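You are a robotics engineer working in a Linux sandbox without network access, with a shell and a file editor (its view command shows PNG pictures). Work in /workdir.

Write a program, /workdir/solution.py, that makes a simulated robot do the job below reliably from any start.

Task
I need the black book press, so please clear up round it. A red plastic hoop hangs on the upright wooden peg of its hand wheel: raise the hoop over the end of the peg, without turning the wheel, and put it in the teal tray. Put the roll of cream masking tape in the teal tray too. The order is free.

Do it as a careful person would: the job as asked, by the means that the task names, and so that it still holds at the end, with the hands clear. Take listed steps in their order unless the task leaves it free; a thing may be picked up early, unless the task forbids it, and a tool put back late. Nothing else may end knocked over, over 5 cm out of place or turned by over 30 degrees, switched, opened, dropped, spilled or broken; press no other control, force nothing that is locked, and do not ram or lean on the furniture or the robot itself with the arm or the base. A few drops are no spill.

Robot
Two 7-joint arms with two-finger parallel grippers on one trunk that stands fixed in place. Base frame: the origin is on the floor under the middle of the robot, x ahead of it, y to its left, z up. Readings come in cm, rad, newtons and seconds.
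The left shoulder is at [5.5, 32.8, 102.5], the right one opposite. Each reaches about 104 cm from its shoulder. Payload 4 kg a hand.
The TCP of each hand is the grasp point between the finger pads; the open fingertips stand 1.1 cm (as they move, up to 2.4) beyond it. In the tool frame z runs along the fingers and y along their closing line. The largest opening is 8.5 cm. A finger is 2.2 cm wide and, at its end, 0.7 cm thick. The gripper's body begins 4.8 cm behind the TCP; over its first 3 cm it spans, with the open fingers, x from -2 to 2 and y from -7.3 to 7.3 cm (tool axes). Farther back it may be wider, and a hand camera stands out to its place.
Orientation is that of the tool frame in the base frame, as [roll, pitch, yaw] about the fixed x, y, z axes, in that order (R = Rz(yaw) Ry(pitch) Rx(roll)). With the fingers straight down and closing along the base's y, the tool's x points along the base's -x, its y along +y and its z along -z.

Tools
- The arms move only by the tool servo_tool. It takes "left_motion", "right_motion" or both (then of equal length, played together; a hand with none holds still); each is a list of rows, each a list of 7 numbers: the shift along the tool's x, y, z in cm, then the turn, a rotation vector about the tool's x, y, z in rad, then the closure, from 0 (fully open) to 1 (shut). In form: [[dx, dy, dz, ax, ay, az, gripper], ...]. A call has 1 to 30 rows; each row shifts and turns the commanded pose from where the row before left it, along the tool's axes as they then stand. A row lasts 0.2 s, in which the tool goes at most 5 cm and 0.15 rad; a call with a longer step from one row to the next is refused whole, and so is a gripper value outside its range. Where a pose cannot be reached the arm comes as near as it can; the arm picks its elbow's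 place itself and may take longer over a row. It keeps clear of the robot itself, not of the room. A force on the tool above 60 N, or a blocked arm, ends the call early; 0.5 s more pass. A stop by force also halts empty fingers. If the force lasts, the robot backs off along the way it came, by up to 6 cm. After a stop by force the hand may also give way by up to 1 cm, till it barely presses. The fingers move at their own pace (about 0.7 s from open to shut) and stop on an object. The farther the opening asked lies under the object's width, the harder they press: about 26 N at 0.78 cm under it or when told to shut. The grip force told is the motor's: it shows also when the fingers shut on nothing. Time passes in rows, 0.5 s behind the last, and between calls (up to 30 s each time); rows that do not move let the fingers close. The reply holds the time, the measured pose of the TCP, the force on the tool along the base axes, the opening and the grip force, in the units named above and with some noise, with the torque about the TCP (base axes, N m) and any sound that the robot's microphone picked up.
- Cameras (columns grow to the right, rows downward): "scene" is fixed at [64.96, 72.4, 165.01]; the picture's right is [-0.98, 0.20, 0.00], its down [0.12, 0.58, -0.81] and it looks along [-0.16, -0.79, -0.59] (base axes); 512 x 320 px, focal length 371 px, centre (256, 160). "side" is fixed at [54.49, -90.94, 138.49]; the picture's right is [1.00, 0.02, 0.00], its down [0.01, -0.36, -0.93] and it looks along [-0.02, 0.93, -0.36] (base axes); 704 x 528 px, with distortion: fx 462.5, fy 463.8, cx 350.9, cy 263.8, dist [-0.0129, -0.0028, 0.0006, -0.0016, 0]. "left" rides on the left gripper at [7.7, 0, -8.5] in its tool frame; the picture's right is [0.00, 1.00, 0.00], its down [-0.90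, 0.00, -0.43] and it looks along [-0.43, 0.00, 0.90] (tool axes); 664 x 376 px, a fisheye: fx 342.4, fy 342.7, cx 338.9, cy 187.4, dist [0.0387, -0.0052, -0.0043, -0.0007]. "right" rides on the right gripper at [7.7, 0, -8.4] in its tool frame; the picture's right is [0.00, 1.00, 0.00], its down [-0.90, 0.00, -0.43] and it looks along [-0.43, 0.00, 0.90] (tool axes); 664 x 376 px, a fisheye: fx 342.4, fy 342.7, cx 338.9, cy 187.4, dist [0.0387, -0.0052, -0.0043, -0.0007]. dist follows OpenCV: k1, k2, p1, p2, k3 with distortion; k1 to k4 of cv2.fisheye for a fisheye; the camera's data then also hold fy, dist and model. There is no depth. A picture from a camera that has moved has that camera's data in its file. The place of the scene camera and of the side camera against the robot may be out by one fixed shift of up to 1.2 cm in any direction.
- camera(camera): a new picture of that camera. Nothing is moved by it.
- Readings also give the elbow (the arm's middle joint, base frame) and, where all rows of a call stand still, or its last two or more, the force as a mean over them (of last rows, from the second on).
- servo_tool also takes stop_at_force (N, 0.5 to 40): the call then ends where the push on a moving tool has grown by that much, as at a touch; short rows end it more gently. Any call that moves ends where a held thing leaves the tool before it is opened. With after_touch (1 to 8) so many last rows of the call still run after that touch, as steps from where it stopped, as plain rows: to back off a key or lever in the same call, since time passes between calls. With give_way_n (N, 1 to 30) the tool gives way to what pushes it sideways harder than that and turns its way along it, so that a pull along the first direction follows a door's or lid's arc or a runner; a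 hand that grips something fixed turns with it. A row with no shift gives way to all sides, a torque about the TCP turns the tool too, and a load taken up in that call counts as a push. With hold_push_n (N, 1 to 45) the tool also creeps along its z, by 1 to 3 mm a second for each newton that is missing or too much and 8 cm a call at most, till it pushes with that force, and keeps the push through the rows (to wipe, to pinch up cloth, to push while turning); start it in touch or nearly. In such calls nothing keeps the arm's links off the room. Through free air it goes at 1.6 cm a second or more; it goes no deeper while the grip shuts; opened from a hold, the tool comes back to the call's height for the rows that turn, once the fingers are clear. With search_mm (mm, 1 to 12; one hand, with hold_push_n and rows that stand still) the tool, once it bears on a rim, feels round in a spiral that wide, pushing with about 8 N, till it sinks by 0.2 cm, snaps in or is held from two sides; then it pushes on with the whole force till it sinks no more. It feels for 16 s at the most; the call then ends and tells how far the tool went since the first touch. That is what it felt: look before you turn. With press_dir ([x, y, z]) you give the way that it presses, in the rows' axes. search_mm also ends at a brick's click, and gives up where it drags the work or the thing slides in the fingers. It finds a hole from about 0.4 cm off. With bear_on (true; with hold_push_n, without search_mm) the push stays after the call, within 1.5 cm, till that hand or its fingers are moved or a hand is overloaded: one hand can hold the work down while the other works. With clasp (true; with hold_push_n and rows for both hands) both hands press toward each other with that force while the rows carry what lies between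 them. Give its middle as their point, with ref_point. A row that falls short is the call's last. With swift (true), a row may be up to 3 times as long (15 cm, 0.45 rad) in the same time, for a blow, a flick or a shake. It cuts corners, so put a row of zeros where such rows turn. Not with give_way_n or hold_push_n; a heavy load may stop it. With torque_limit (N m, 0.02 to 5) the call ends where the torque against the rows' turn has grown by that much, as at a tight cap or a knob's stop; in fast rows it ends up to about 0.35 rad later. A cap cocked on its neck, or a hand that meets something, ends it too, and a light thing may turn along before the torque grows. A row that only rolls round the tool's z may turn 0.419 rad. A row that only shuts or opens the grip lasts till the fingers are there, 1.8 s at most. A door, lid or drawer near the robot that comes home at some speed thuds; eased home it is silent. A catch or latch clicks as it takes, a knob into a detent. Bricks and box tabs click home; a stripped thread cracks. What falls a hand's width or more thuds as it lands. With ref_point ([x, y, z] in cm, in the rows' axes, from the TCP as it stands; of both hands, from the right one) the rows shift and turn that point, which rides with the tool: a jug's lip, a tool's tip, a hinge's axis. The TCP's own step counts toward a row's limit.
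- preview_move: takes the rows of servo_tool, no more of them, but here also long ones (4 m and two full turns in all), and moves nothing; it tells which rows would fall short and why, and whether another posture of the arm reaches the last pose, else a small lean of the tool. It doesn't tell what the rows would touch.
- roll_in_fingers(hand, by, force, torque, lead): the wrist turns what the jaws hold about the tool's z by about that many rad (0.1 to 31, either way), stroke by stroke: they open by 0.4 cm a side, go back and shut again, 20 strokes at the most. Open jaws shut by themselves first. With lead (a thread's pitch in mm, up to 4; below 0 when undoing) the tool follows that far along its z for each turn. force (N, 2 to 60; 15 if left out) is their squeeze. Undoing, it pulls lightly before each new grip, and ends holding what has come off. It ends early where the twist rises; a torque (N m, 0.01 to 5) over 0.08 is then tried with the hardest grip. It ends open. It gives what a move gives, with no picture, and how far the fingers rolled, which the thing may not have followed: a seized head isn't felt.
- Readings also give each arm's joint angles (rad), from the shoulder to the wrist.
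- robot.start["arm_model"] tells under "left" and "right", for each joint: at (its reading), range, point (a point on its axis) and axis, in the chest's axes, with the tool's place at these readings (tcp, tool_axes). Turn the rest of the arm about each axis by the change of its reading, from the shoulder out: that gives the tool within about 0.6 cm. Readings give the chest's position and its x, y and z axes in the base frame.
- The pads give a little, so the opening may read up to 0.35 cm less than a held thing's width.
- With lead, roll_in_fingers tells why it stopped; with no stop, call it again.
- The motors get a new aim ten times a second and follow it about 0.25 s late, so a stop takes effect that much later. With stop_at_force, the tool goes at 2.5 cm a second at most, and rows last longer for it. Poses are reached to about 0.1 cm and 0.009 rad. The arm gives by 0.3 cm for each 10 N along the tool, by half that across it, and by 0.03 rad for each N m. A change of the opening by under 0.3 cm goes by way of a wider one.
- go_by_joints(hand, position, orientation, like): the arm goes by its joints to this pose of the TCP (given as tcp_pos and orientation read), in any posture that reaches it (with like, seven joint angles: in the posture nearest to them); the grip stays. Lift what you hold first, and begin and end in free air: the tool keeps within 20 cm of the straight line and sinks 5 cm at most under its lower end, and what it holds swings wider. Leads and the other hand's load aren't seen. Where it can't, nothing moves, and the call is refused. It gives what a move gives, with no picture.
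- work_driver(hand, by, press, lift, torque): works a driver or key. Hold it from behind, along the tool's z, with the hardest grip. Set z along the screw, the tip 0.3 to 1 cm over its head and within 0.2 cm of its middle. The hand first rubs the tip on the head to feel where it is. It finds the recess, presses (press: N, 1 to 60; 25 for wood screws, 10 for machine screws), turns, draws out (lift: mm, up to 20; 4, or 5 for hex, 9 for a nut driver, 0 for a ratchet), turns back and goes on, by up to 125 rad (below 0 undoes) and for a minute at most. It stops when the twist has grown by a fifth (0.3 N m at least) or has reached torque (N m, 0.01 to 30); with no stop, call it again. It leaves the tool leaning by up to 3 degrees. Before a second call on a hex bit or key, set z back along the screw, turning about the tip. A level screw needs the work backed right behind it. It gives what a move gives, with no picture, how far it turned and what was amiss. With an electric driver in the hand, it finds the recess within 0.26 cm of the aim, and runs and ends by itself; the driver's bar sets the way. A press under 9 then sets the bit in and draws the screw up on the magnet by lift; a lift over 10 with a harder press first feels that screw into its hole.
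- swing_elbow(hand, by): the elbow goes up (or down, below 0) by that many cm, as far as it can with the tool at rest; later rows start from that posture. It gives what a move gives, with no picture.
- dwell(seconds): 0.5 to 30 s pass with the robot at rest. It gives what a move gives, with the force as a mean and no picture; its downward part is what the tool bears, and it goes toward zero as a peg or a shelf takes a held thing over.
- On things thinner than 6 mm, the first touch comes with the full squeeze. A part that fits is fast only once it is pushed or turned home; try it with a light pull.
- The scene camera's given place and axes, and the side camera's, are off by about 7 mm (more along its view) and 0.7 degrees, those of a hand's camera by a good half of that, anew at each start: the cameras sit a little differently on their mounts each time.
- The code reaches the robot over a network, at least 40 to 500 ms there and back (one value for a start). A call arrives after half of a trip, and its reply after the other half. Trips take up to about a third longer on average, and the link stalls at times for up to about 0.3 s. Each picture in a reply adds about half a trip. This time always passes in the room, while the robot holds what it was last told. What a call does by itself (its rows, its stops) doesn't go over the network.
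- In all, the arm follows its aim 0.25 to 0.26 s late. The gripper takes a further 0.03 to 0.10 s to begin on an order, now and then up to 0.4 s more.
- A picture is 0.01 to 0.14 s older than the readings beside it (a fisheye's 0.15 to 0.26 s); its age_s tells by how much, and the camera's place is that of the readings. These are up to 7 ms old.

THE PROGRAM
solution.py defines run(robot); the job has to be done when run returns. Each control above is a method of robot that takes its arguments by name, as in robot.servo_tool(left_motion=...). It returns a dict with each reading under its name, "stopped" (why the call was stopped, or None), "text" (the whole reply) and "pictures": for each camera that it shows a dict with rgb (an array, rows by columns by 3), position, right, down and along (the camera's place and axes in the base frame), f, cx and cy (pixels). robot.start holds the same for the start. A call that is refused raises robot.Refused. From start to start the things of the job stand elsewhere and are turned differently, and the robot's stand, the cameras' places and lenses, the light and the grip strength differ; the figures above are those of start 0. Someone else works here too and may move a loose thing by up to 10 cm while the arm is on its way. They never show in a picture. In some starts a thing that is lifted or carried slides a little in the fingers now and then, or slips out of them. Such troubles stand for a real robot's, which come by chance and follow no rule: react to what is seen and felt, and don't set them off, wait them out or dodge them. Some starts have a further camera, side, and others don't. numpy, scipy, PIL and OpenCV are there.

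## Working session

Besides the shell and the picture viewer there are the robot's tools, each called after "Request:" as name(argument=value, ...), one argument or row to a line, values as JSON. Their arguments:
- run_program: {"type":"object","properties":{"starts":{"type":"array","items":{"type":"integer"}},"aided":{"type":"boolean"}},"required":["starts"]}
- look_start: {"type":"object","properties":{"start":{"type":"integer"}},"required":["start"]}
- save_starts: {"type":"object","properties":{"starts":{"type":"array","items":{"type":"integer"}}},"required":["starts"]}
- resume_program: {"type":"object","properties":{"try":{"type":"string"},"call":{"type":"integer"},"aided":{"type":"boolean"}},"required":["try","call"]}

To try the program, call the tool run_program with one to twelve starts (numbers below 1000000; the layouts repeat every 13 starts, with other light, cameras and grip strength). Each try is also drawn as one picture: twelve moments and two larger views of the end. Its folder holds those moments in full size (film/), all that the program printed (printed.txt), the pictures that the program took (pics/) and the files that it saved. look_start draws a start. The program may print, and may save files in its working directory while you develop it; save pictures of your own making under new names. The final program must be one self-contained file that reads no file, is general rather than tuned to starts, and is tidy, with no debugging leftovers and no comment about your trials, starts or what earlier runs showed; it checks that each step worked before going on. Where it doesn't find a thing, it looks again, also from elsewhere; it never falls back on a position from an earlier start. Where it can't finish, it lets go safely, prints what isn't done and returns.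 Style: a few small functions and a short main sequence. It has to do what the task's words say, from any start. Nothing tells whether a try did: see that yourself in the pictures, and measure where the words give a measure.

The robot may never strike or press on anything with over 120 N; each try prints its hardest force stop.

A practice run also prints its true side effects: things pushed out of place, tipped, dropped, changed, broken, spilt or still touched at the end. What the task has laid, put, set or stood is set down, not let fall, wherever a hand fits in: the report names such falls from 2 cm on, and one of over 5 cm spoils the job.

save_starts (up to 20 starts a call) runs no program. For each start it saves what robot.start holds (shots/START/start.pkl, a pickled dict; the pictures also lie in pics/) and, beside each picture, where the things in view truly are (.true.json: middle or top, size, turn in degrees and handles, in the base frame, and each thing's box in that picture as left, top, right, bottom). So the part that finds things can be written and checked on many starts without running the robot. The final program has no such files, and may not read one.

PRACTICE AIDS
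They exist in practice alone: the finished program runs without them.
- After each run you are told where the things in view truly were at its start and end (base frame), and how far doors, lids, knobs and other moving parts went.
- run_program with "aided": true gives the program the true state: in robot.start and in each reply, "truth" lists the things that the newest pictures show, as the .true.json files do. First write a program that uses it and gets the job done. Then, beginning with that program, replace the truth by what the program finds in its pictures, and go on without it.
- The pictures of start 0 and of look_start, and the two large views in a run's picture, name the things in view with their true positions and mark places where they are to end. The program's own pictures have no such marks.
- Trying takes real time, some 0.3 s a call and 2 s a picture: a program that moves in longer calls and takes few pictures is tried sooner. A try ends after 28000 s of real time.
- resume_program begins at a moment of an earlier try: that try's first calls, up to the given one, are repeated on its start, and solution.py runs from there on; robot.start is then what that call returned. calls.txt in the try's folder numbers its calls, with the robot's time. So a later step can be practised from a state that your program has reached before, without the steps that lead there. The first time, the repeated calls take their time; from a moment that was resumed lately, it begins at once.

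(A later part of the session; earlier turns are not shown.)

```bash
cd /workdir && cat > dev/dbg.sh <<'E'
#!/bin/sh
# compact debug view: dev/dbg.sh run [from] [to]
sed 's/ q \[.*//; s/ truetilt/ tt/; s/  */ /g' /workdir/runs/$1/debug.txt | grep -v "survey\|STOPPED.*changed by as much" | awk -F'[][]' -v a=${2:-0} -v b=${3:-9999} '$2>=a && $2<=b' | cut -c1-135
E
chmod +x dev/dbg.sh; dev/dbg.sh 009_start9; echo; dev/dbg.sh 009_start24
```

```text
[22] PLAN hoop 2.5 right tcp [ 71.04 -8.25 109.76] z [ 0.82 -0.15 -0.56] x [ 0.06 0.98 -0.18] relay [ 60.4 -24. ] front 52.4
[25] see hoop: 0.88 at [ 74.6 -7.92 111.13] tilt 39 err [ 0. 0.08 -0.07] tt 39
[27] creep right to [ 70.98 -8.04 109.35] short 0.12 gap 2.73
[29] creep right to [ 71.49 -8. 110.4 ] short 0.22 gap 1.5
[31] creep right to [ 71.43 -7.98 122.89] short 0.06 gap 1.5
[34] held hoop: 0.81 at [ 83.1 -29.63 94.72] tilt 2 err [-0.2 -0.03 -0.18] tt 2
[34] gap 1.5 tips in ring [ 3.12 0.16 -1.1 ] z [-0.26 0.16 -0.95]
[34] see tray: 0.60 at [ 78.35 -30.33 85.75] tilt 0 err [-0.15 -0.03 -0.2 ] tt 0
[36] creep right to [ 80.19 -32.02 89.49] short 0.08 gap 1.5
[38] creep right to [ 80.2 -31.93 87.2 ] short 1.97 gap 1.5
[40] creep right to [ 78.69 -32.28 93.98] short 0.12 gap 1.98
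[41] creep right to [ 78.64 -32.25 98.3 ] short 0.13 gap 1.98
[51] PLAN tape roll 2.9 right tcp [62.82 5.29 88.83] z [ 0.15 -0.09 -0.98] x [ 0.85 -0.49 0.17] relay [60. 16.] front 52.4
[54] see tape roll: 0.96 at [64.73 8.03 86.9 ] tilt 0 err [ 0.13 -0.07 -0.1 ] tt 0
[56] creep right to [62.82 5.21 88.3 ] short 0.29 gap 2.84
[61] held tape roll: 0.69 at [ 74.17 -31.69 94.08] tilt 1 err [ 0.07 -0.09 -0.12] tt 1
[61] gap 1.48 tips in ring [ 3.35 0.19 -0.67] z [-0.01 0.19 -0.98]
[61] see tray: 0.52 at [ 78.3 -30.81 85.72] tilt 0 err [ 0.1 -0.21 -0.23] tt 0
[61] see hoop: 1.00 at [ 83.27 -29.27 86.79] tilt 0 err [ 0.07 -0.17 -0.21] tt 0
[63] creep right to [ 71.93 -34.46 89.61] short 0.07 gap 1.48
[65] creep right to [ 71.88 -34.49 87.18] short 1.82 gap 1.48
[67] creep right to [ 71.05 -34.06 93.91] short 0.09 gap 1.98
[68] creep right to [ 71.03 -34.05 98.28] short 0.09 gap 1.98
[78] creep left to [ 45. 42. 120.] short 0.07 gap 8.53
[79] creep right to [ 45. -42. 120.] short 0.10 gap 8.52

[22] PLAN hoop 0.9 right tcp [ 65.98 -3.12 109.56] z [ 0.63 -0.01 -0.78] x [0.02 1. 0.01] relay [55.2 -5.2] front 47.2
[25] see hoop: 0.87 at [ 69.45 -3.02 111.1 ] tilt 39 err [-0.15 -0.02 -0.1 ] tt 39
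[27] creep right to [ 66. -2.92 109.5 ] short 0.19 gap 2.77
[29] creep right to [ 66.65 -2.89 110.45] short 0.18 gap 1.51
[31] creep right to [ 66.75 -2.84 123.01] short 0.18 gap 1.51
[35] held hoop: 0.72 at [ 67.55 -24.38 94.26] tilt 1 err [ 0.05 -0.28 -0.14] tt 1
[35] gap 1.51 tips in ring [ 3.53 0. -1.3 ] z [-0.01 0. -1. ]
[35] see tray: 0.66 at [ 72.28 -24.72 85.68] tilt 0 err [-0.02 -0.12 -0.27] tt 0
[37] creep right to [ 71. -25.27 89.38] short 0.06 gap 1.51
[39] creep right to [ 71.03 -25.25 87.04] short 1.80 gap 1.51
[41] creep right to [ 70.99 -25.24 93.84] short 0.13 gap 2.02
[42] creep right to [ 70.93 -25.29 98.14] short 0.01 gap 2.02
[51] PLAN tape roll 25.4 left tcp [75.35 22.42 88.83] z [ 0.13 -0.12 -0.98] x [ 0.73 -0.66 0.17] relay [55.2 -5.2] front 47.2
[54] see tape roll: 0.92 at [77.77 24.83 86.78] tilt 0 err [-0.03 -0.17 -0.22] tt 0
[56] creep left to [75.31 22.47 88.18] short 0.34 gap 2.8
[60] held tape roll: 0.40 at [54.86 -5.18 93.47] tilt 0 err [-0.14 -0.08 -0.23] tt 1
[60] gap 1.59 tips in ring [ 3.4 0.14 -0.81] z [ 0. 0.17 -0.98]
[62] creep left to [52.29 -6.98 89.57] short 0.22 gap 1.59
[64] creep left to [52.46 -7.08 87.01] short 1.56 gap 1.59
[66] creep left to [51.97 -6.36 93.49] short 0.12 gap 2.08
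[67] creep left to [51.86 -6.39 98.11] short 0.09 gap 2.08
[76] PLAN tape roll 1.5 right tcp [53.64 -8.54 88.32] z [ 0.16 -0.07 -0.98] x [ 0.9 -0.4 0.17] relay [ 55.2 -17.6] front 47.2
[79] see tape roll: 0.96 at [55.4 -5.29 86.88] tilt 0 err [ 0. -0.09 -0.12] tt 0
[81] creep right to [53.79 -8.29 88.29] short 0.27 gap 2.82
[85] held tape roll: 0.74 at [ 76.89 -25.63 93.97] tilt 1 err [ 0.09 -0.13 -0.13] tt 0
[85] gap 1.29 tips in ring [ 3.38 0.19 -0.63] z [-0.01 0.19 -0.98]
[85] see tray: 0.50 at [ 72.34 -24.84 85.86] tilt 0 err [-0.06 -0.24 -0.09] tt 0
[85] see hoop: none
[87] creep right to [ 73.82 -27.19 89.79] short 0.17 gap 1.29
[89] creep right to [ 73.87 -27.12 87.04] short 1.95 gap 1.29
[91] creep right to [ 73.28 -26.46 93.9 ] short 0.08 gap 1.93
[92] creep right to [ 73.31 -26.46 98.14] short 0.24 gap 1.93
[102] creep left to [ 45. 42. 120.] short 0.19 gap 8.54
[103] creep right to [ 45. -42. 120.] short 0.16 gap 8.47
```

```bash
cd /workdir && wc -l dev/part_*.py dev/tail.py solution.py && cat dev/build.sh && cat dev/part_see.py
```

```text
  425 dev/part_act.py
   47 dev/part_map.py
  275 dev/part_see.py
   63 dev/tail.py
  810 solution.py
 1620 total
#!/bin/sh
cd /workdir
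cat dev/part_see.py dev/part_map.py dev/part_act.py > dev/main.py
if [ "$1" = clean ]; then cp dev/main.py solution.py; else cat dev/main.py dev/tail.py > solution.py; fi
python3 -c "import solution"
"""Clears the red hoop and the masking tape from round the book press into the teal tray.

Lengths are in cm, angles in rad, and a pose is a 4 x 4 matrix in the base frame.
"""
from collections import Counter, namedtuple
from dataclasses import dataclass, replace
from typing import Callable

import cv2
import numpy as np
from scipy import ndimage
from scipy.spatial.transform import Rotation

UP = np.array([0.0, 0.0, 1.0])
TRAY_HALF, TRAY_INSIDE = np.array([10.0, 5.5]), np.array([9.4, 4.9])
TRAY_HEIGHT, TRAY_FLOOR = 3.5, 0.4
PEG_LIFT = 13.5  # takes the hanging hoop over the peg's end
HOVER = 6.5  # how high over its place a ring is carried
OPEN_GAP, PICK_GAP, RELEASE_GAP = 8.5, 2.8, 1.9
ROUNDS = 14
BENCH_HEIGHTS = (86, 80, 92, 74, 98)  # the search for the tray starts from each of these in turn
FINGERTIP = 2.4  # how far the nearly shut fingertips stand beyond the TCP
AREA = np.array([[44.0, -72.0], [100.0, 72.0]])  # the part of the room that the arms can work in
CELL = 0.4
CELLS = np.stack(np.meshgrid(*(np.arange(*ends, CELL) for ends in AREA.T), indexing="ij"), -1)


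class Setback(Exception):
    """A step did not work out; the scene has to be looked at anew."""


# Geometry

def unit(v):
    return v / (np.linalg.norm(v, axis=-1, keepdims=True) + 1e-12)


def make_pose(place=(0, 0, 0), turn=(0, 0, 0)):
    """Poses from places and rotation vectors, which are broadcast against each other."""
    place, turn = np.broadcast_arrays(np.asarray(place, float), np.asarray(turn, float))
    pose = np.tile(np.eye(4), place.shape[:-1] + (1, 1))
    pose[..., :3, :3] = Rotation.from_rotvec(turn.reshape(-1, 3).copy()).as_matrix().reshape(place.shape + (3,))
    pose[..., :3, 3] = place
    return pose


def apply(pose, points):
    return np.asarray(points, float) @ np.swapaxes(pose[..., :3, :3], -1, -2) + pose[..., None, :3, 3]


def local(pose, points):
    return (points - pose[:3, 3]) @ pose[:3, :3]


def apart(pose, other):
    return np.linalg.norm(pose[..., :3, 3] - other[..., :3, 3], axis=-1)


def raised(pose, height):
    return make_pose(height * UP) @ pose


def backed(pose, distance):
    return pose @ make_pose(-distance * UP)


def facing(pose, point):
    """The pose, turned about its own z so that its x points at the point."""
    x, y, _ = local(pose, point)
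    return pose @ make_pose(turn=np.arctan2(y, x) * UP)


def at_height(xy, z):
    return np.concatenate([xy, np.full(np.shape(xy)[:-1] + (1,), z)], -1)


def circle(count):
    angles = np.linspace(0, 2 * np.pi, count, endpoint=False)
    return at_height(np.c_[np.cos(angles), np.sin(angles)], 0)


# Shapes. An outline is a set of curves with the thing on their left, as seen from `eye`.
# Guesses are the many poses from which a search for the thing starts.

def hoop_outline(eye):
    spokes = circle(72)
    core = 3.68 * spokes
    side = 0.56 * unit(np.cross(core - eye, np.cross(UP, spokes)))
    return np.array([core + side, (core - side)[::-1]])


def tape_outline(eye):
    return np.array([4.06 * circle(72), 3.03 * circle(72)[::-1]]) + UP


def held_tape_outline(eye):
    outer, inner = tape_outline(eye)
    wall_in_view = np.sum(circle(72) * (eye - outer), 1) > 0
    return np.array([outer - 2 * UP * wall_in_view[:, None], inner])


def tray_rim(count, grown=0.0):
    edge = np.clip(circle(count)[:, :2] * [14, 9.5], -TRAY_HALF, TRAY_HALF)
    core = np.clip(edge, 1.25 - TRAY_HALF, TRAY_HALF - 1.25)
    return at_height(core + (1.25 + grown) * unit(edge - core), 0)


def tray_outline(eye):
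    rim, foot = tray_rim(120, -0.07) + TRAY_HEIGHT * UP, tray_rim(120, -0.5)
    outward = np.cross(np.gradient(rim, axis=0), rim - foot)
    wall_in_view = np.sum(outward * (eye - rim), 1) > 0
    return np.where(wall_in_view[:, None], foot, rim)[None]


def finger_outline(eye):
    edges = [([1.1, 4.95, 0.5], [1.1, 4.95, 1.0]), ([1.1, 4.85, 1.1], [1.1, 4.35, 1.1]),
             ([0.8, 4.25, 1.1], [-0.8, 4.25, 1.1]), ([-1.1, 4.25, 0.6], [-1.1, 4.25, -1.9])]
    lines = np.array([np.linspace(a, b, 10) for a, b in edges])
    return np.concatenate([lines, lines[:, ::-1] * [1, -1, 1]])


def ring_probes(radius, reach, z):
    on, inside, outside = (r * circle(16) + z * UP for r in (radius, radius - reach, radius + reach))
    return np.array([np.r_[on, on], np.r_[inside, outside]])


def hoop_guesses(view, bench_height):
    """Rings of all slants, as far off as each red patch's size tells."""
    patches, _ = cv2.findContours(np.uint8(view.layers["red"] > 0.42), cv2.RETR_EXTERNAL, cv2.CHAIN_APPROX_NONE)
    slants = np.concatenate([[[0, 0, 0]]] + [slant * circle(12) for slant in (0.35, 0.7)])
    guesses = [np.zeros((0, 4, 4))]
    for patch in (p for p in patches if len(p) > 60):
        rays = view.rays(cv2.convexHull(patch)[:, 0])
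        spans = np.linalg.norm(rays[:, None] - rays, axis=-1)
        middle = unit(rays[list(np.unravel_index(spans.argmax(), spans.shape))].sum(0))
        centre = view.eye + middle * 2 * HOOP.outer / spans.max()
        if bench_height - 8 < centre[2] < bench_height + 40:
            places = centre + np.random.default_rng(0).normal(0, 0.7, (60, 1, 3))
            guesses.append(make_pose(places, slants).reshape(-1, 4, 4))
    return np.concatenate(guesses)


def tape_guesses(view, bench_height):
    places = np.concatenate([at_height(CELLS.reshape(-1, 2), bench_height + z) for z in (1.2, 3.2)])
    hole, face = (np.nan_to_num(view.sample("cream", view.project(places[:, None] + UP + radius * circle(4)))).mean(1)
                  for radius in (2.4, 3.6))
    return make_pose(places[(face > 0.55) & (face - hole > 0.03)])


def tray_guesses(view, bench_height):
    places = at_height(CELLS[::2, ::2].reshape(-1, 2), bench_height)
    teal = np.any([view.sample("teal", view.project(places + 2 * UP + 3 * way)) > 0.15 for way in circle(4)], 0)
    return make_pose(places[teal][:, None], np.outer(np.arange(0, np.pi, 0.15), UP)).reshape(-1, 4, 4)


@dataclass(eq=False)
class Shape:
    name: str
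    layer: str  # the layer of a picture in which it stands out, and by how much
    contrast: float
    outline: Callable
    guesses: Callable = None
    probes: np.ndarray = None  # points on it, and points just beside it
    freedom: tuple = (1, 1, 1, 0.3, 0.3, 0)  # of its shifts and turns in a fit
    radius: float = 0.0  # of a ring: to the middle of its wall
    outer: float = 0.0
    half_height: float = 0.0


HOOP = Shape("hoop", "red", 0.3, hoop_outline, hoop_guesses, ring_probes(3.68, 1.2, 0), radius=3.68, outer=4.4, half_height=0.6)
TAPE = Shape("tape roll", "cream", 0.1, tape_outline, tape_guesses, ring_probes(3.55, 1.15, 1), radius=3.4, outer=4.2, half_height=1)
RINGS = [HOOP, TAPE]
HELD = {HOOP: HOOP, TAPE: replace(TAPE, outline=held_tape_outline, freedom=(1, 1, 1, 0.3, 0, 0))}
TRAY = Shape("tray", "teal", 0.2, tray_outline, tray_guesses, np.array([tray_rim(24, -1.3), tray_rim(24, 1.5)]) + 2.5 * UP,
             freedom=(1, 1, 1, 0, 0, 0.3))
FINGERS = Shape("fingers", "dark", 0.25, finger_outline, freedom=(1, 1, 1, 0, 0, 0))


# Seeing

class View:
    """A hand camera's picture. `shift` corrects the camera's given place, along its own axes."""

    def __init__(self, picture, shift=(0, 0, 0)):
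        self.axes = Rotation.from_matrix([picture[k] for k in ("right", "down", "along")]).as_matrix()
        self.eye = picture["position"] + np.asarray(shift) @ self.axes
        self.focal = np.array([picture["f"], picture.get("fy", picture["f"])])
        self.centre = np.array([picture["cx"], picture["cy"]])
        self.angles = np.linspace(0, 1.3, 600)
        if picture.get("model") == "fisheye":
            self.radii = self.angles * np.polyval([*picture["dist"][::-1], 1], self.angles ** 2)
        else:
            k1, k2 = picture.get("dist", (0, 0))[:2]
            self.radii = np.tan(self.angles) * np.polyval([k2, k1, 1], np.tan(np.minimum(self.angles, 0.9)) ** 2)
        rgb = cv2.GaussianBlur(picture["rgb"].astype(np.float32), (0, 0), 0.7)
        rgb /= np.percentile(rgb[..., 1], 75) + 1
        r, g, b = cv2.split(rgb)
        self.layers = {"rgb": rgb, "cream": np.minimum(r, g), "dark": -(r + g + b) / 3,
                       "red": r - g - abs(g - b), "teal": (g + b) / 2 - r}

    def project(self, points):
        q = (points - self.eye) @ self.axes.T
        radius = np.interp(np.arctan2(np.hypot(q[..., 0], q[..., 1]), q[..., 2]), self.angles, self.radii)
        return self.centre + self.focal * unit(q[..., :2]) * radius[..., None]

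    def rays(self, pixels):
        q = (pixels - self.centre) / self.focal
        angle = np.interp(np.linalg.norm(q, axis=-1), self.radii, self.angles)[..., None]
        return np.concatenate([unit(q) * np.sin(angle), np.cos(angle)], -1) @ self.axes

    def sample(self, layer, pixels):
        """The layer's values at these pixels, NaN outside the picture."""
        image = self.layers[layer]
        planes = [ndimage.map_coordinates(plane, [pixels[..., 1], pixels[..., 0]], order=1, cval=np.nan)
                  for plane in cv2.split(image)]
        return planes[0] if image.ndim == 2 else np.stack(planes, -1)


def find_edges(view, shape, curves, reach):
    """The strongest edges within `reach` pixels of the curves: their pixels, and normals that are 0 if none."""
    pixels = view.project(curves)
    normals = unit(np.gradient(pixels, axis=1))[..., ::-1].reshape(-1, 2) * [-1, 1]
    pixels = pixels.reshape(-1, 2)
    steps = np.arange(-reach - 1.5, reach + 1.6, 0.25)
    profile = view.sample(shape.layer, pixels[:, None] + steps[:, None] * normals[:, None])
    fall, steps = np.nan_to_num(profile[:, :-8] - profile[:, 8:]), steps[4:-4]
    peak = np.argmax(fall * (1 - 0.4 * (steps / reach) ** 2), 1)
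    around = np.clip(peak[:, None] + np.arange(-4, 5), 0, len(steps) - 1)
    weight = np.maximum(np.take_along_axis(fall, around, 1), 1e-4) ** 4
    offset = (steps[around] * weight).sum(1) / weight.sum(1)
    found = (fall.max(1) > 0.3 * shape.contrast) & (abs(offset) < reach)
    return pixels + offset[:, None] * normals, normals * found[:, None]


def fit(view, shape, pose, reaches=(0.7, 0.5, 0.3, 0.2, 0.15)):
    """Draws the shape's outline onto the picture's edges. Gives the pose and the share of outline borne out."""
    scale = view.focal[0] / np.linalg.norm(pose[:3, 3] - view.eye)
    freedom = np.diag(shape.freedom)
    nudges = make_pose(1e-3 * freedom[:, :3], 1e-3 * freedom[:, 3:])
    for reach in np.maximum(np.multiply(reaches, scale), 2):
        points = shape.outline(local(pose, view.eye))
        edges, normals = find_edges(view, shape, apply(pose, points), reach)

        def misses(poses):
            return np.sum((view.project(apply(poses, points.reshape(-1, 3))) - edges) * normals, -1)

        for _ in range(3):
            miss = misses(pose)
            slope = (misses(pose @ nudges) - miss) * 1e3
            weighted = slope / (1 + (3 * miss / reach) ** 2)
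            step = -freedom @ np.linalg.solve(weighted @ slope.T + 10 * np.eye(6), weighted @ miss)
            pose = pose @ make_pose(step[:3], step[3:])
    return pose, np.mean(normals.any(1) & (abs(misses(pose)) < 0.6 * reach))


def best_fit(view, shape, guesses, tries=4):
    """Fits the shape from the likeliest few of many guesses."""
    on, beside = (view.sample(shape.layer, view.project(apply(guesses, probes))) for probes in shape.probes)
    scores = np.nan_to_num(np.clip((on - beside) / shape.contrast, -1, 1)).mean(1)
    fits = [(None, 0.0)]
    while len(fits) <= tries and scores.max(initial=0) > 0.2:
        guess = guesses[np.argmax(scores)]
        fits.append(fit(view, shape, guess))
        scores[np.linalg.norm(guesses[:, :3, 2:] - guess[:3, 2:], axis=1) @ [5, 1] < 2.5] = 0
    return max(fits, key=lambda found: found[1])


def locate(view, shape, bench_height):
    """The shape's pose and support. A ring is taken to lie level if that explains the picture about as well."""
    pose, support = best_fit(view, shape, shape.guesses(view, bench_height))
    if pose is not None and shape is not TRAY:
        level, level_support = fit(view, replace(shape, freedom=(1, 1, 1, 0, 0, 0)), make_pose(pose[:3, 3]))
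        if level_support > support - 0.04:
            return level, level_support
    return pose, support
```

```bash
cd /workdir && cat dev/part_map.py && cat dev/tail.py && cat dev/dbg.sh
```

```text
Bench = namedtuple("Bench", "height front to_clutter to_machine")


def signed_distance(mask):
    return CELL * (ndimage.distance_transform_edt(~mask) - ndimage.distance_transform_edt(mask))


def look_up(grid, points):
    return ndimage.map_coordinates(grid, np.moveaxis((points[..., :2] - AREA[0]) / CELL, -1, 0), order=1, mode="nearest")


def box(depth, width):
    return np.ones((int(depth / CELL) | 1, int(width / CELL) | 1), np.uint8)


def read_bench(view, height):
    """The cells that this picture shows as bare bench, as floor, and as brightly coloured flat things."""
    top = np.nan_to_num(view.sample("rgb", view.project(at_height(CELLS, height)))) + 0.01
    light = top.mean(-1)
    tint = top / light[..., None]
    plain = (ndimage.gaussian_gradient_magnitude(np.log(light), 0.8) < 0.035) & (light > 0.5) & (np.ptp(tint, axis=-1) < 0.5)
    plain = ndimage.binary_opening(plain, iterations=2)
    if not plain[CELLS[..., 0] > 58].any():
        return np.zeros((3,) + plain.shape, bool)
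    off = ndimage.uniform_filter(tint, (3, 3, 1)) - np.median(tint[plain & (CELLS[..., 0] > 58)], 0)
    floor = plain & (off[..., 0] - off[..., 1] > 0.03)
    vivid = np.uint8((np.linalg.norm(off, axis=-1) > 0.4) & (light > 0.2))
    vivid = cv2.morphologyEx(cv2.morphologyEx(vivid, cv2.MORPH_CLOSE, box(2.4, 0.4)), cv2.MORPH_OPEN, box(3.2, 3.2))
    return plain & (off[..., 2] - off[..., 0] < 0.05), floor, vivid > 0


def map_bench(views, tray, rings):
    """The bench's front edge, and how far each cell is from clutter (the rings apart) and from the machines."""
    height = tray[2, 3]
    bare, floor, vivid = np.sum([read_bench(view, height) for view in views], 0)
    front = CELLS[np.argmax(np.cumsum(np.sum(2 * floor - bare, 1))), 0, 0]
    patches, _ = ndimage.label(bare)
    bare = (patches > 0) & (np.bincount(patches.ravel())[patches] * CELL ** 2 > 80)
    for ring in (ring for ring in rings if ring[2, 3] < height + 2):
        bare |= np.linalg.norm(CELLS - ring[:2, 3], axis=-1) < 5.2
    from_tray = np.max(abs(local(tray, at_height(CELLS, height))[..., :2]) - TRAY_HALF, -1)
    free = bare | np.where(from_tray < 4, from_tray < 0.4, vivid > 0)
    bulky = cv2.morphologyEx(np.uint8(~free & (CELLS[..., 0] > front + 8)), cv2.MORPH_OPEN, box(13, 5))
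    machines = np.logical_or.accumulate(bulky, 0) & ~free
    return Bench(height, front, signed_distance(~bare), signed_distance(machines))


# ---- development logging only
import pickle as _pickle, traceback as _tb
np.set_printoptions(suppress=True, precision=2, linewidth=200)
_run, _LOG, _ST, _TXT = run, [], {}, []
_print = print

def _say(*a):
    _TXT.append(f"[{len(_LOG)}] " + " ".join(str(x) for x in a))

def print(*a):
    _say("PRINT", *a); _print(f"[{len(_LOG)}]", *[str(x)[:170] for x in a])

class _Spy:
    def __init__(self, robot):
        self._r, self.start, self.Refused = robot, robot.start, robot.Refused
        _ST.update({k: v for k, v in robot.start.items() if k not in ('pictures', 'text')})
    def __getattr__(self, name):
        def call(**kw):
            r = getattr(self._r, name)(**kw)
            _ST.update({k: v for k, v in r.items() if k not in ('pictures', 'text')})
            _LOG.append(dict(call=name, args=kw, state=dict(_ST), pictures=r.get('pictures', {}), text=r.get('text')))
            if r.get('stopped'): _say('STOPPED', r['stopped'][:110])
            return r
        return call

def _truth(name):
    for t in _ST.get('truth', []):
        if name.split()[0] in t['name'] and 'centre' in t:
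            return np.array(t['centre']) - (1.75 * UP if name == 'tray' else 0), t['tilt']

def _show(shape, pose, support):
    if pose is None: return f"{shape.name}: none"
    t = _truth(shape.name)
    return f"{shape.name}: {support:.2f} at {pose[:3,3]} tilt {np.degrees(np.arccos(min(1,pose[2,2]))):.0f}" + (f" err {pose[:3,3]-t[0]} truetilt {t[1]}" if t else "")

def _wrap(name, after):
    f = globals()[name]
    def g(*a, **k):
        r = f(*a, **k); after(r, *a); return r
    globals()[name] = g

import inspect as _inspect
def _caller(): return [f.function for f in _inspect.stack(0)[3:8]]
_wrap('best_fit', lambda r, view, shape, *a: None if 'locate' in _caller() else _say('  held', _show(shape, *r)))
_wrap('locate', lambda r, view, shape, *a: None if 'sighting' in _caller() else _say('  see', _show(shape, *r)))
_wrap('sighting', lambda r, views, shape, *a: _say('survey', len(views), _show(shape, r, 1)))
_wrap('plan_pick', lambda p, ring, scene, hands, relay, *a: _say(f'PLAN {ring.name} {p.cost:.1f} {p.hand.side} tcp {p.pose[:3,3]} z {p.pose[:3,2]} x {p.pose[:3,0]} relay {relay[:2,3]} front {scene.bench.front:.1f}'))
_wrap('held_grip', lambda g, hand, view, ring, old: _say(f'  gap {hand.gap} tips in ring {apply(g, [FINGERTIP*UP])[0]} z {g[:3,2]}'))
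_creep = Hand.creep
def _c(self, goal, *a, **k):
    r = _creep(self, goal, *a, **k); _say(f"  creep {self.side} to {goal[:3,3]} short {r:.2f} gap {self.gap} q {np.array(_ST[self.side+'_joint angles'])}"); return r
Hand.creep = _c

def run(robot):
    try:
        _run(_Spy(robot))
    except Exception:
        _print(_tb.format_exc())
    finally:
        _pickle.dump(_LOG, open('log.pkl', 'wb'))
        open('debug.txt', 'w').write("\n".join(_TXT) + "\n")
#!/bin/sh
# compact debug view: dev/dbg.sh run [from] [to]
sed 's/ q \[.*//; s/ truetilt/ tt/; s/  */ /g' /workdir/runs/$1/debug.txt | grep -v "survey\|STOPPED.*changed by as much" | awk -F'[][]' -v a=${2:-0} -v b=${3:-9999} '$2>=a && $2<=b' | cut -c1-135
```

```bash
cd /workdir && cat dev/part_act.py
```

```text
# Moving

def steps_between(poses):
    steps = np.linalg.inv(poses[:-1]) @ poses[1:]
    return np.c_[steps[:, :3, 3], Rotation.from_matrix(steps[:, :3, :3]).as_rotvec()]


class Hand:
    def __init__(self, robot, side):
        self.robot, self.side, self.sign = robot, side, 1 if side == "left" else -1
        model = robot.start["arm_model"][side]
        chain = np.array([*model["point"][1::2], model["tcp"]])
        self.shoulder = chain[0] + robot.start["chest position"]
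        self.upper_arm, self.forearm, self.palm = np.linalg.norm(np.diff(chain, axis=0), axis=1)
        self.camera_shift = np.zeros(3)
        self.asked_gap = OPEN_GAP
        self.read(robot.start)

    def read(self, reply):
        turn = Rotation.from_euler("xyz", reply[self.side + "_orientation"]).as_rotvec()
        self.pose = make_pose(reply[self.side + "_tcp_pos"], turn)
        self.gap = reply[self.side + "_finger_gap"]

    def holds(self):
        return self.asked_gap == 0 and 0.5 < self.gap < 2.3

    def picture(self):
        return self.robot.camera(camera=self.side)["pictures"][self.side]

    def look(self):
        return View(self.picture(), self.camera_shift)

    def posture(self, place, pointing):
        """With the elbow up: the reach to spare, the wrist's bend, and the tool's x with the last joint centred."""
        to_wrist = place - self.palm * pointing - self.shoulder
        span = np.linalg.norm(to_wrist, axis=-1, keepdims=True)
        along = to_wrist / span
        cosine = np.minimum((self.forearm ** 2 + span ** 2 - self.upper_arm ** 2) / (2 * self.forearm * span), 1)
        forearm = cosine * along - np.sqrt(1 - cosine ** 2) * unit(UP - along * along[..., 2:])
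        bend = np.sum(forearm * pointing, -1, keepdims=True)
        return self.upper_arm + self.forearm - span[..., 0], np.arccos(bend[..., 0]), unit(forearm - bend * pointing)

    def spin(self, poses):
        """How far the last joint stands from its centre at these poses."""
        centred = self.posture(poses[..., :3, 3], poses[..., :3, 2])[2]
        return np.arctan2(-np.sum(centred * poses[..., :3, 1], -1), np.sum(centred * poses[..., :3, 0], -1))

    def route(self, goal, via, shares):
        """The poses at these shares of the way to the goal; the last joint does not pass its end."""
        corners = np.array([self.pose[:3, 3], *via, goal[:3, 3]])
        run = np.r_[0, np.cumsum(np.linalg.norm(np.diff(corners, axis=0), axis=1) + 1e-6)]
        poses = make_pose(np.array([np.interp(shares * run[-1], run, axis) for axis in corners.T]).T)
        weights = np.c_[1 - shares, shares]
        z = unit(weights @ [self.pose[:3, 2], goal[:3, 2]])
        x = self.posture(poses[:, :3, 3], z)[2]
        poses[:, :3, :3] = np.stack([x, np.cross(z, x), z], -1)
        return poses @ make_pose(turn=np.outer(weights @ self.spin(np.array([self.pose, goal])), UP))

    def path(self, goal, via=(), pace=4.2):
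        """The route in steps of at most `pace`, easing in and out."""
        shares = np.linspace(0, 1, 400)
        steps = steps_between(self.route(goal, via, shares))
        rows = np.maximum(np.linalg.norm(steps[:, :3], axis=1) / pace, np.linalg.norm(steps[:, 3:], axis=1) / 0.12)
        rows = np.r_[0, np.cumsum(rows + 1e-9)]
        time = np.linspace(0, 1, 3 + int(1.5 * rows[-1]))
        return self.route(goal, via, np.interp(time ** 2 * (3 - 2 * time) * rows[-1], rows, shares))

    def play(self, poses, **options):
        """Follows the poses. Gives the reason if the robot stopped early."""
        rows = np.c_[steps_between(poses), [1 - self.asked_gap / OPEN_GAP] * (len(poses) - 1)]
        for first in range(0, len(rows), 30):
            reply = self.robot.servo_tool(**{self.side + "_motion": rows[first:first + 30].tolist()}, **options)
            self.read(reply)
            if reply["stopped"]:
                return reply["stopped"]
        return None

    def move(self, goal, via=(), **options):
        stopped = self.play(self.path(goal, via), **options)
        if stopped or apart(self.pose, goal) > 2:
            raise Setback(f"the {self.side} hand did not get where it was to go: {stopped or 'out of reach'}")

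    def creep(self, goal, force=5, pace=0.6):
        """Goes slowly and stops at a touch. Gives how far it stayed short."""
        self.play(self.path(goal, pace=pace), stop_at_force=force)
        return apart(self.pose, goal)

    def set_fingers(self, gap):
        self.asked_gap = min(gap, OPEN_GAP)
        self.play(np.array([self.pose] * 4))

    def lookout(self, out, tilt, x=53):
        """A pose high up, `out` to the hand's side, with the fingers tilted forward and the camera above them."""
        return make_pose([x, self.sign * out, 120], [0, -tilt, 0]) @ make_pose(turn=[np.pi, 0, 0])

    def rest_pose(self):
        return self.lookout(42, 0.45, x=45)

    def get_ready(self):
        """Takes a posture with all joints far from their ends, and sets the camera's place by the fingers in view."""
        rest = self.rest_pose()
        self.read(self.robot.go_by_joints(hand=self.side, position=rest[:3, 3].tolist(), like=[0, 0, 0, 1.6, 0, 1.1, 0],
                                          orientation=Rotation.from_matrix(rest[:3, :3]).as_euler("xyz").tolist()))
        pictures = []
        for tilt in (0.6, 0.8, 1.0):
            self.move(self.lookout(42, tilt, x=45))
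            pictures.append(self.picture())
        view = View({**pictures[-1], "rgb": np.max([picture["rgb"] for picture in pictures], 0)})
        seen, support = fit(view, FINGERS, self.pose, (1.0, 0.5, 0.25, 0.12, 0.08))
        if support > 0.5:
            self.camera_shift = view.axes @ (self.pose[:3, 3] - seen[:3, 3])


# Surveying

# Rounds of lookouts: how far out the left and the right hand stand, and their tilt
LOOKOUTS = [[(22, 22, 0.87), (22, 22, 0.44)], [(42, 42, 0.87)], [(2, 46, 0.5), (46, 2, 0.5)], [(30, 30, 1.15)]]


class Scene:
    """The tray, the rings and the bench, as the hands' cameras find them from above the bench's edge."""

    def __init__(self, hands):
        views, self.tray, self.rings = [], None, {}
        for lookouts in LOOKOUTS:
            for *outs, tilt in lookouts:
                for hand, out in zip(hands, outs):
                    hand.asked_gap = OPEN_GAP
                    hand.move(hand.lookout(out, tilt))
                    views.append(hand.look())
            if self.tray is None:
                unread = 0
                self.tray = sighting(views, TRAY, BENCH_HEIGHTS)
            if self.tray is not None:
                found = {ring: sighting(views[unread:], ring, [self.tray[2, 3]]) for ring in RINGS if ring not in self.rings}
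                self.rings.update({ring: pose for ring, pose in found.items() if pose is not None})
                unread = len(views)
            if len(self.rings) == len(RINGS):
                break
        if self.tray is None:
            raise Setback("the tray is not to be seen")
        self.bench = map_bench(views, self.tray, self.rings.values())

    def others(self, ring):
        return [(other, pose) for other, pose in self.rings.items() if other is not ring]

    def on_wheel(self, ring):
        return self.rings[ring][2, 3] > self.bench.height + 18

    def over_tray(self, ring):
        return np.all(abs(local(self.tray, self.rings[ring][:3, 3])) < [*TRAY_INSIDE, 2 * TRAY_HEIGHT])

    def stowed(self, ring):
        """Whether the ring lies flat on the tray's floor, and leaves the other ring room to do so too."""
        if ring not in self.rings:
            return False
        pose = self.rings[ring]
        along, across, height = abs(local(self.tray, pose[:3, 3]))
        height -= TRAY_FLOOR + ring.half_height
        near = [(other, place) for other, place in self.others(ring) if self.over_tray(other)]
        on_top = any(apart(pose, place) < 7.3 and pose[2, 3] - ring.half_height > place[2, 3] - other.half_height
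                     for other, place in near)
        return (along > 3.5 or bool(near)) and along < 6.3 and across < 1.6 and height < 1.6 and pose[2, 2] > 0.96 and not on_top

    def check_tray(self, view, ring):
        """Brings the tray and what lies in it up to date from a close view. Tells whether the view shows it."""
        tray, support = max(fit(view, TRAY, self.tray), locate(view, TRAY, self.bench.height), key=lambda found: found[1])
        if support < 0.25 or apart(tray, self.tray) > 14 or abs(tray[2, 3] - self.tray[2, 3]) > 1.8:
            return False
        for other, pose in self.others(ring):
            if self.over_tray(other):
                self.rings[other] = make_pose(tray[:3, 3] - self.tray[:3, 3]) @ pose
                seen, support = locate(view, other, self.bench.height)
                if support > 0.6 and apart(seen, self.rings[other]) < 4:
                    self.rings[other] = seen
        self.tray = tray
        return True


def sighting(views, shape, bench_heights):
    """The pose from the picture that shows the shape best, or None."""
    for height in bench_heights:
        found = [(pose, support, view) for view in views for pose, support in [locate(view, shape, height)] if support > 0.58]
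        if found:
            return max(found, key=lambda f: f[1] - np.linalg.norm(f[0][:3, 3] - f[2].eye) / 100)[0]
    return None


# Choosing grips and routes

# Points on the outside of the gripper with its camera, and on the back of a finger, in the tool's frame
HULL = np.array([[x, side * y, z] for side in (-1, 1) for x, y, z in
                 [(2, 4, -3), (-2, 4, -3), (2, 6.4, -8), (-2, 6.4, -8), (8.6, 1.5, -8), (10.3, 1.5, -11), (9.5, 4.5, -14.5),
                  (-5.7, 1.5, -8.5), (0, 4.7, -16), (3.5, 3.5, -20), (-3.5, 3.5, -20), (4.7, 0, -25), (-4.7, 0, -25), (0, 5.5, -25)]])
FINGER_BACK = np.array([[x, y, FINGERTIP - rise] for x in (-1.1, 0, 1.1) for y, rise in ((0.7, 0), (1.2, 2.7))])
TURNS = make_pose(turn=np.outer(np.linspace(0, 2 * np.pi, 60, endpoint=False), UP))
RELAY_COST, HOPELESS = 25.0, 400.0
Plan = namedtuple("Plan", "cost hand grip pose")


def lack(value, wanted):
    return np.maximum(wanted - value, 0) ** 2


def crowding(poses, bench, margin=1.0):
    """How near the gripper comes to the machines and to what lies on the bench."""
    points = apply(poses, HULL)
    height = points[..., 2] - bench.height
    return np.sum(lack(look_up(bench.to_machine, points), margin) * (height < 33) + 3 * lack(height, 4.8), -1)


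def awkwardness(hand, poses, bench):
    """How badly these poses of the tool suit the arm and the machines around: 0 is at ease."""
    spare, bend, _ = hand.posture(poses[..., :3, 3], poses[..., :3, 2])
    spin = abs(hand.spin(poses))
    return (0.3 * lack(spare, 4) + 300 * lack(spare, 1.5) + 3000 * lack(1.9 - bend, 0) + 20 * lack(bend, 0.4)
            + 0.1 * spin ** 2 + 1000 * lack(2.5 - spin, 0) + crowding(poses, bench))


def finger_squeeze(poses, gap, scene, ring):
    """How short of room the two fingers are at these poses."""
    finger = FINGER_BACK + [0, gap / 2, 0]
    points = apply(poses, np.r_[finger, finger * [1, -1, 1]])
    to_wall = np.min(TRAY_INSIDE - abs(local(scene.tray, points)[..., :2]), -1)
    room = np.where(to_wall > -0.6, to_wall, np.maximum(look_up(scene.bench.to_clutter, points), -0.4))
    for other, pose in scene.others(ring):
        beside = np.linalg.norm(points[..., :2] - pose[:2, 3], axis=-1) - other.outer
        room = np.minimum(room, np.maximum(beside, points[..., 2] - pose[2, 3] - other.half_height))
    return 20 * np.sum(lack(room, 0.4) * (points[..., 2] < scene.bench.height + 4.5), -1)


def grips(ring, hanging):
    """Poses of the tool, in the ring's frame, that pinch its wall at +x; and how much each is disliked."""
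    for tilt in np.radians([0, -10, 10, -20, 20, -32, 32]):
        for lean in np.radians([0, 15] if hanging else [0]):
            at_wall = make_pose([ring.radius, 0, 0], [tilt, 0, 0]) @ make_pose(turn=[0, np.pi + lean, 0])
            bite = 1.3 if hanging else (ring.half_height - 1.1 * abs(np.sin(tilt))) / np.cos(tilt)
            for flip in (-0.5, 0.5):
                yield at_wall @ make_pose((bite - FINGERTIP) * UP, flip * np.pi * UP), 12 * (tilt ** 2 + lean ** 2)


def tray_places(ring, scene):
    """Poses for the ring on the tray's floor: at either end, or in the room that the other ring leaves."""
    outermost = TRAY_INSIDE[0] - ring.outer
    places = [0.35 - outermost, outermost - 0.35]
    for other, pose in scene.others(ring):
        if scene.over_tray(other):
            along = local(scene.tray, pose[:3, 3])[0]
            innermost = other.outer + ring.outer - abs(along)
            places = [-np.sign(along) * np.clip((outermost + innermost) / 2, outermost - 0.7, outermost - 0.3)]
    return scene.tray @ make_pose([[along, 0, TRAY_FLOOR + ring.half_height] for along in places])


def relay_place(ring, scene, hands):
    """A pose for the ring on a bare spot of the bench that both hands reach."""
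    bench = scene.bench
    cost = np.max([np.linalg.norm(CELLS - hand.shoulder[:2], axis=-1) for hand in hands], 0)
    cost += 5 * (lack(bench.to_clutter, 7) + lack(bench.to_machine, 8) + lack(CELLS[..., 0] - bench.front, 8))
    for _, pose in scene.others(ring):
        cost += 5 * lack(np.linalg.norm(CELLS - pose[:2, 3], axis=-1), 12)
    return make_pose(at_height(CELLS[np.unravel_index(cost.argmin(), cost.shape)], bench.height + ring.half_height))


def set_down_options(hand, ring, grip, scene, relay):
    """Poses of the tool that lay the ring held by `grip` in the tray or, last, on the relay place; and their costs."""
    places = np.r_[tray_places(ring, scene), [relay]].repeat(len(TURNS), 0)
    poses = places @ np.resize(TURNS, places.shape) @ grip
    lowest_tip = apply(poses, FINGER_BACK * [1, 0, 1])[..., 2].min(-1)
    poses[:, 2, 3] += np.maximum(places[:, 2, 3] - ring.half_height + 0.1 - lowest_tip, 0)
    cost = awkwardness(hand, poses, scene.bench) + awkwardness(hand, raised(poses, HOVER), scene.bench) / 2
    cost += finger_squeeze(poses, RELEASE_GAP, scene, ring) + 0.2 * lack(poses[:, 0, 3] - scene.bench.front, 4)
    cost[:-len(TURNS)] += 0.3 * (np.sum((scene.tray[:3, 3] - poses[:-len(TURNS), :3, 3]) * poses[:-len(TURNS), :3, 0], -1) < -2)
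    for _, other in scene.others(ring):
        cost[:-len(TURNS)] += 0.3 * (apart(places[:-len(TURNS)], other) < apart(scene.tray, other) - 1)
    cost[-len(TURNS):] += RELAY_COST if apart(relay, scene.rings[ring]) > 5 else HOPELESS
    return poses, cost


def plan_pick(ring, scene, hands, relay):
    """The best hand and grip for taking the ring and laying it down."""
    plans = []
    hanging = scene.on_wheel(ring)
    for hand in hands:
        for grip, dislike in grips(ring, hanging):
            poses = scene.rings[ring] @ TURNS @ grip
            cost = awkwardness(hand, poses, scene.bench) + awkwardness(hand, backed(poses, 8), scene.bench) / 2
            cost += finger_squeeze(poses, PICK_GAP, scene, ring)
            if hanging:  # take it where it sticks out from the wheel: low and to the front
                inward = poses[:, 2, 3] + 0.2 * poses[:, 0, 3]
                cost += 2000 * (inward - inward.min())
            total = dislike + cost.min() + set_down_options(hand, ring, grip, scene, relay)[1].min()
            plans.append(Plan(total, hand, grip, poses[cost.argmin()]))
    return min(plans, key=lambda plan: plan.cost)


def travel(hand, goal, bench):
    """Goes straight to the goal, or by a lane in front of the machines; where room is tight, it feels its way."""
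    start, end = hand.pose[:3, 3], goal[:3, 3]
    routes = [()] + [([min(start[0], lane), *start[1:]], [min(end[0], lane), *end[1:]]) for lane in range(70, 44, -3)]
    shares = np.linspace(0, 1, 80)
    costs = np.array([crowding(hand.route(goal, via, shares), bench, margin=3).sum() for via in routes])
    via = routes[np.argmin(costs + np.arange(len(routes)))]
    tight = crowding(hand.route(goal, via, shares), bench).max() > 1
    hand.move(goal, via, **({"stop_at_force": 8} if tight else {}))


# The job

def pick(plan, ring, scene):
    """Looks at the ring from close by, pinches its wall and lifts it clear."""
    hand, planned = plan.hand, plan.pose @ np.linalg.inv(plan.grip)
    hand.asked_gap = PICK_GAP
    travel(hand, backed(plan.pose, 8), scene.bench)
    seen, support = locate(hand.look(), ring, scene.bench.height)
    if support < 0.45 or apart(seen, planned) > 2.5 or seen[:3, 2] @ planned[:3, 2] < 0.9:
        raise Setback(f"the {ring.name} is not where it was seen")
    goal = facing(seen, seen[:3, 3] + planned[:3, 0]) @ plan.grip
    hand.move(backed(goal, 4))
    if hand.creep(backed(goal, -0.15), force=4) > 0.75:
        raise Setback(f"the fingers met something on their way to the {ring.name}")
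    hand.set_fingers(0)
    if not hand.holds():
        raise Setback(f"the fingers did not get hold of the {ring.name}")
    if scene.on_wheel(ring):
        lift_off_peg(hand, seen, scene.bench)
    else:
        hand.move(raised(hand.pose, HOVER))


def lift_off_peg(hand, hoop, bench):
    """Eases the hoop away from the peg that it leans on, raises it over the peg's end and draws it back."""
    uphill = -hoop[:3, 2] * [1, 1, 0]
    for shift in (0.85 * uphill + 0.8 * UP, (PEG_LIFT - 0.8) * UP):
        if hand.creep(make_pose(shift) @ hand.pose) > 1 or not hand.holds():
            raise Setback("the hoop did not come up freely")
    hand.move(make_pose([-11, 0, 0]) @ hand.pose)


def held_grip(hand, view, ring, grip):
    """The grip as it is now: the ring may have slid or swung between the pads."""
    if not hand.holds():
        raise Setback(f"the {ring.name} has slipped out of the fingers")
    shape, random, pinch = HELD[ring], np.random.default_rng(0), make_pose([ring.radius, 0, 0])
    slides = make_pose(random.normal(0, [0.15, 0.5, 0.5], (3000, 3)), random.normal(0, shape.freedom[3:], (3000, 3)))
    pose, support = best_fit(view, shape, hand.pose @ np.linalg.inv(grip) @ pinch @ slides @ np.linalg.inv(pinch))
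    if support < 0.48:
        return grip
    return np.linalg.inv(facing(pose, apply(hand.pose, [(FINGERTIP - 1) * UP])[0])) @ hand.pose


def deliver(plan, ring, scene, relay):
    """Brings the held ring down to just over its place, checking tray and grip on the way."""
    hand, grip, checked, height = plan.hand, plan.grip, False, HOVER
    for _ in range(10):
        poses, cost = set_down_options(hand, ring, grip, scene, relay)
        best = np.argmin(cost + (2 if checked else 0.1) * abs(hand.spin(poses) - hand.spin(hand.pose)))
        goal = poses[best]
        if checked and apart(raised(goal, HOVER), hand.pose) < 1.2:
            hand.move(raised(goal, HOVER - 1))
            if hand.creep(raised(goal, 0.8), force=4) < 0.3:
                return
            hand.creep(raised(hand.pose, HOVER - 2))
        travel(hand, raised(goal, height), scene.bench)
        view = hand.look()
        grip = held_grip(hand, view, ring, grip)
        checked = best >= len(poses) - len(TURNS) or scene.check_tray(view, ring)
        height = HOVER if checked else min(height + 7, 3 * HOVER)
    raise Setback(f"the {ring.name} could not be brought to its place")


def let_go(hand, bench):
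    """Lowers whatever the hand holds until it is borne, opens a little and backs away."""
    hand.set_fingers(hand.asked_gap)
    if hand.holds():
        hand.creep(raised(hand.pose, bench.height + FINGERTIP - 1.5 - hand.pose[2, 3]), force=4, pace=0.25)
    hand.set_fingers(max(hand.gap + 0.5, RELEASE_GAP))
    hand.creep(backed(hand.pose, 5))
    hand.creep(raised(hand.pose, np.clip(bench.height + 12 - hand.pose[2, 3], 1, 6)))


def stow(ring, scene, hands):
    """Moves the ring into the tray or, if no hand reaches both, to where the other hand can take it on."""
    for other, pose in scene.others(ring):
        if scene.on_wheel(other):
            to_other = np.linalg.norm(CELLS - pose[:2, 3], axis=-1) - other.outer
            np.minimum(scene.bench.to_machine, to_other, out=scene.bench.to_machine)
    relay = relay_place(ring, scene, hands)
    plan = plan_pick(ring, scene, hands, relay)
    if plan.cost > HOPELESS:
        raise Setback(f"no hand can get at the {ring.name}")
    for hand in hands:
        if hand is not plan.hand:
            hand.move(hand.rest_pose())
    try:
        pick(plan, ring, scene)
        deliver(plan, ring, scene, relay)
    finally:
        let_go(plan.hand, scene.bench)
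        travel(plan.hand, plan.hand.lookout(*LOOKOUTS[0][0][1:]), scene.bench)


def run(robot):
    hands = [Hand(robot, "left"), Hand(robot, "right")]
    undone, turns = RINGS, Counter()
    for hand in hands:
        hand.get_ready()
    for _ in range(ROUNDS):
        try:
            scene = Scene(hands)
            undone = [ring for ring in RINGS if not scene.stowed(ring)]
            if not undone:
                break
            ring = min(undone, key=lambda ring: (ring not in scene.rings, turns[ring] // 3))
            turns[ring] += 1
            if ring not in scene.rings:
                raise Setback(f"the {ring.name} is not to be seen")
            stow(ring, scene, hands)
        except (Setback, robot.Refused) as setback:
            print(f"Looking again: {setback}.")
    for hand in hands:
        hand.creep(hand.rest_pose(), force=20, pace=4)
    for ring in undone:
        print(f"Not done: the {ring.name} was not seen to lie in the tray.")
```

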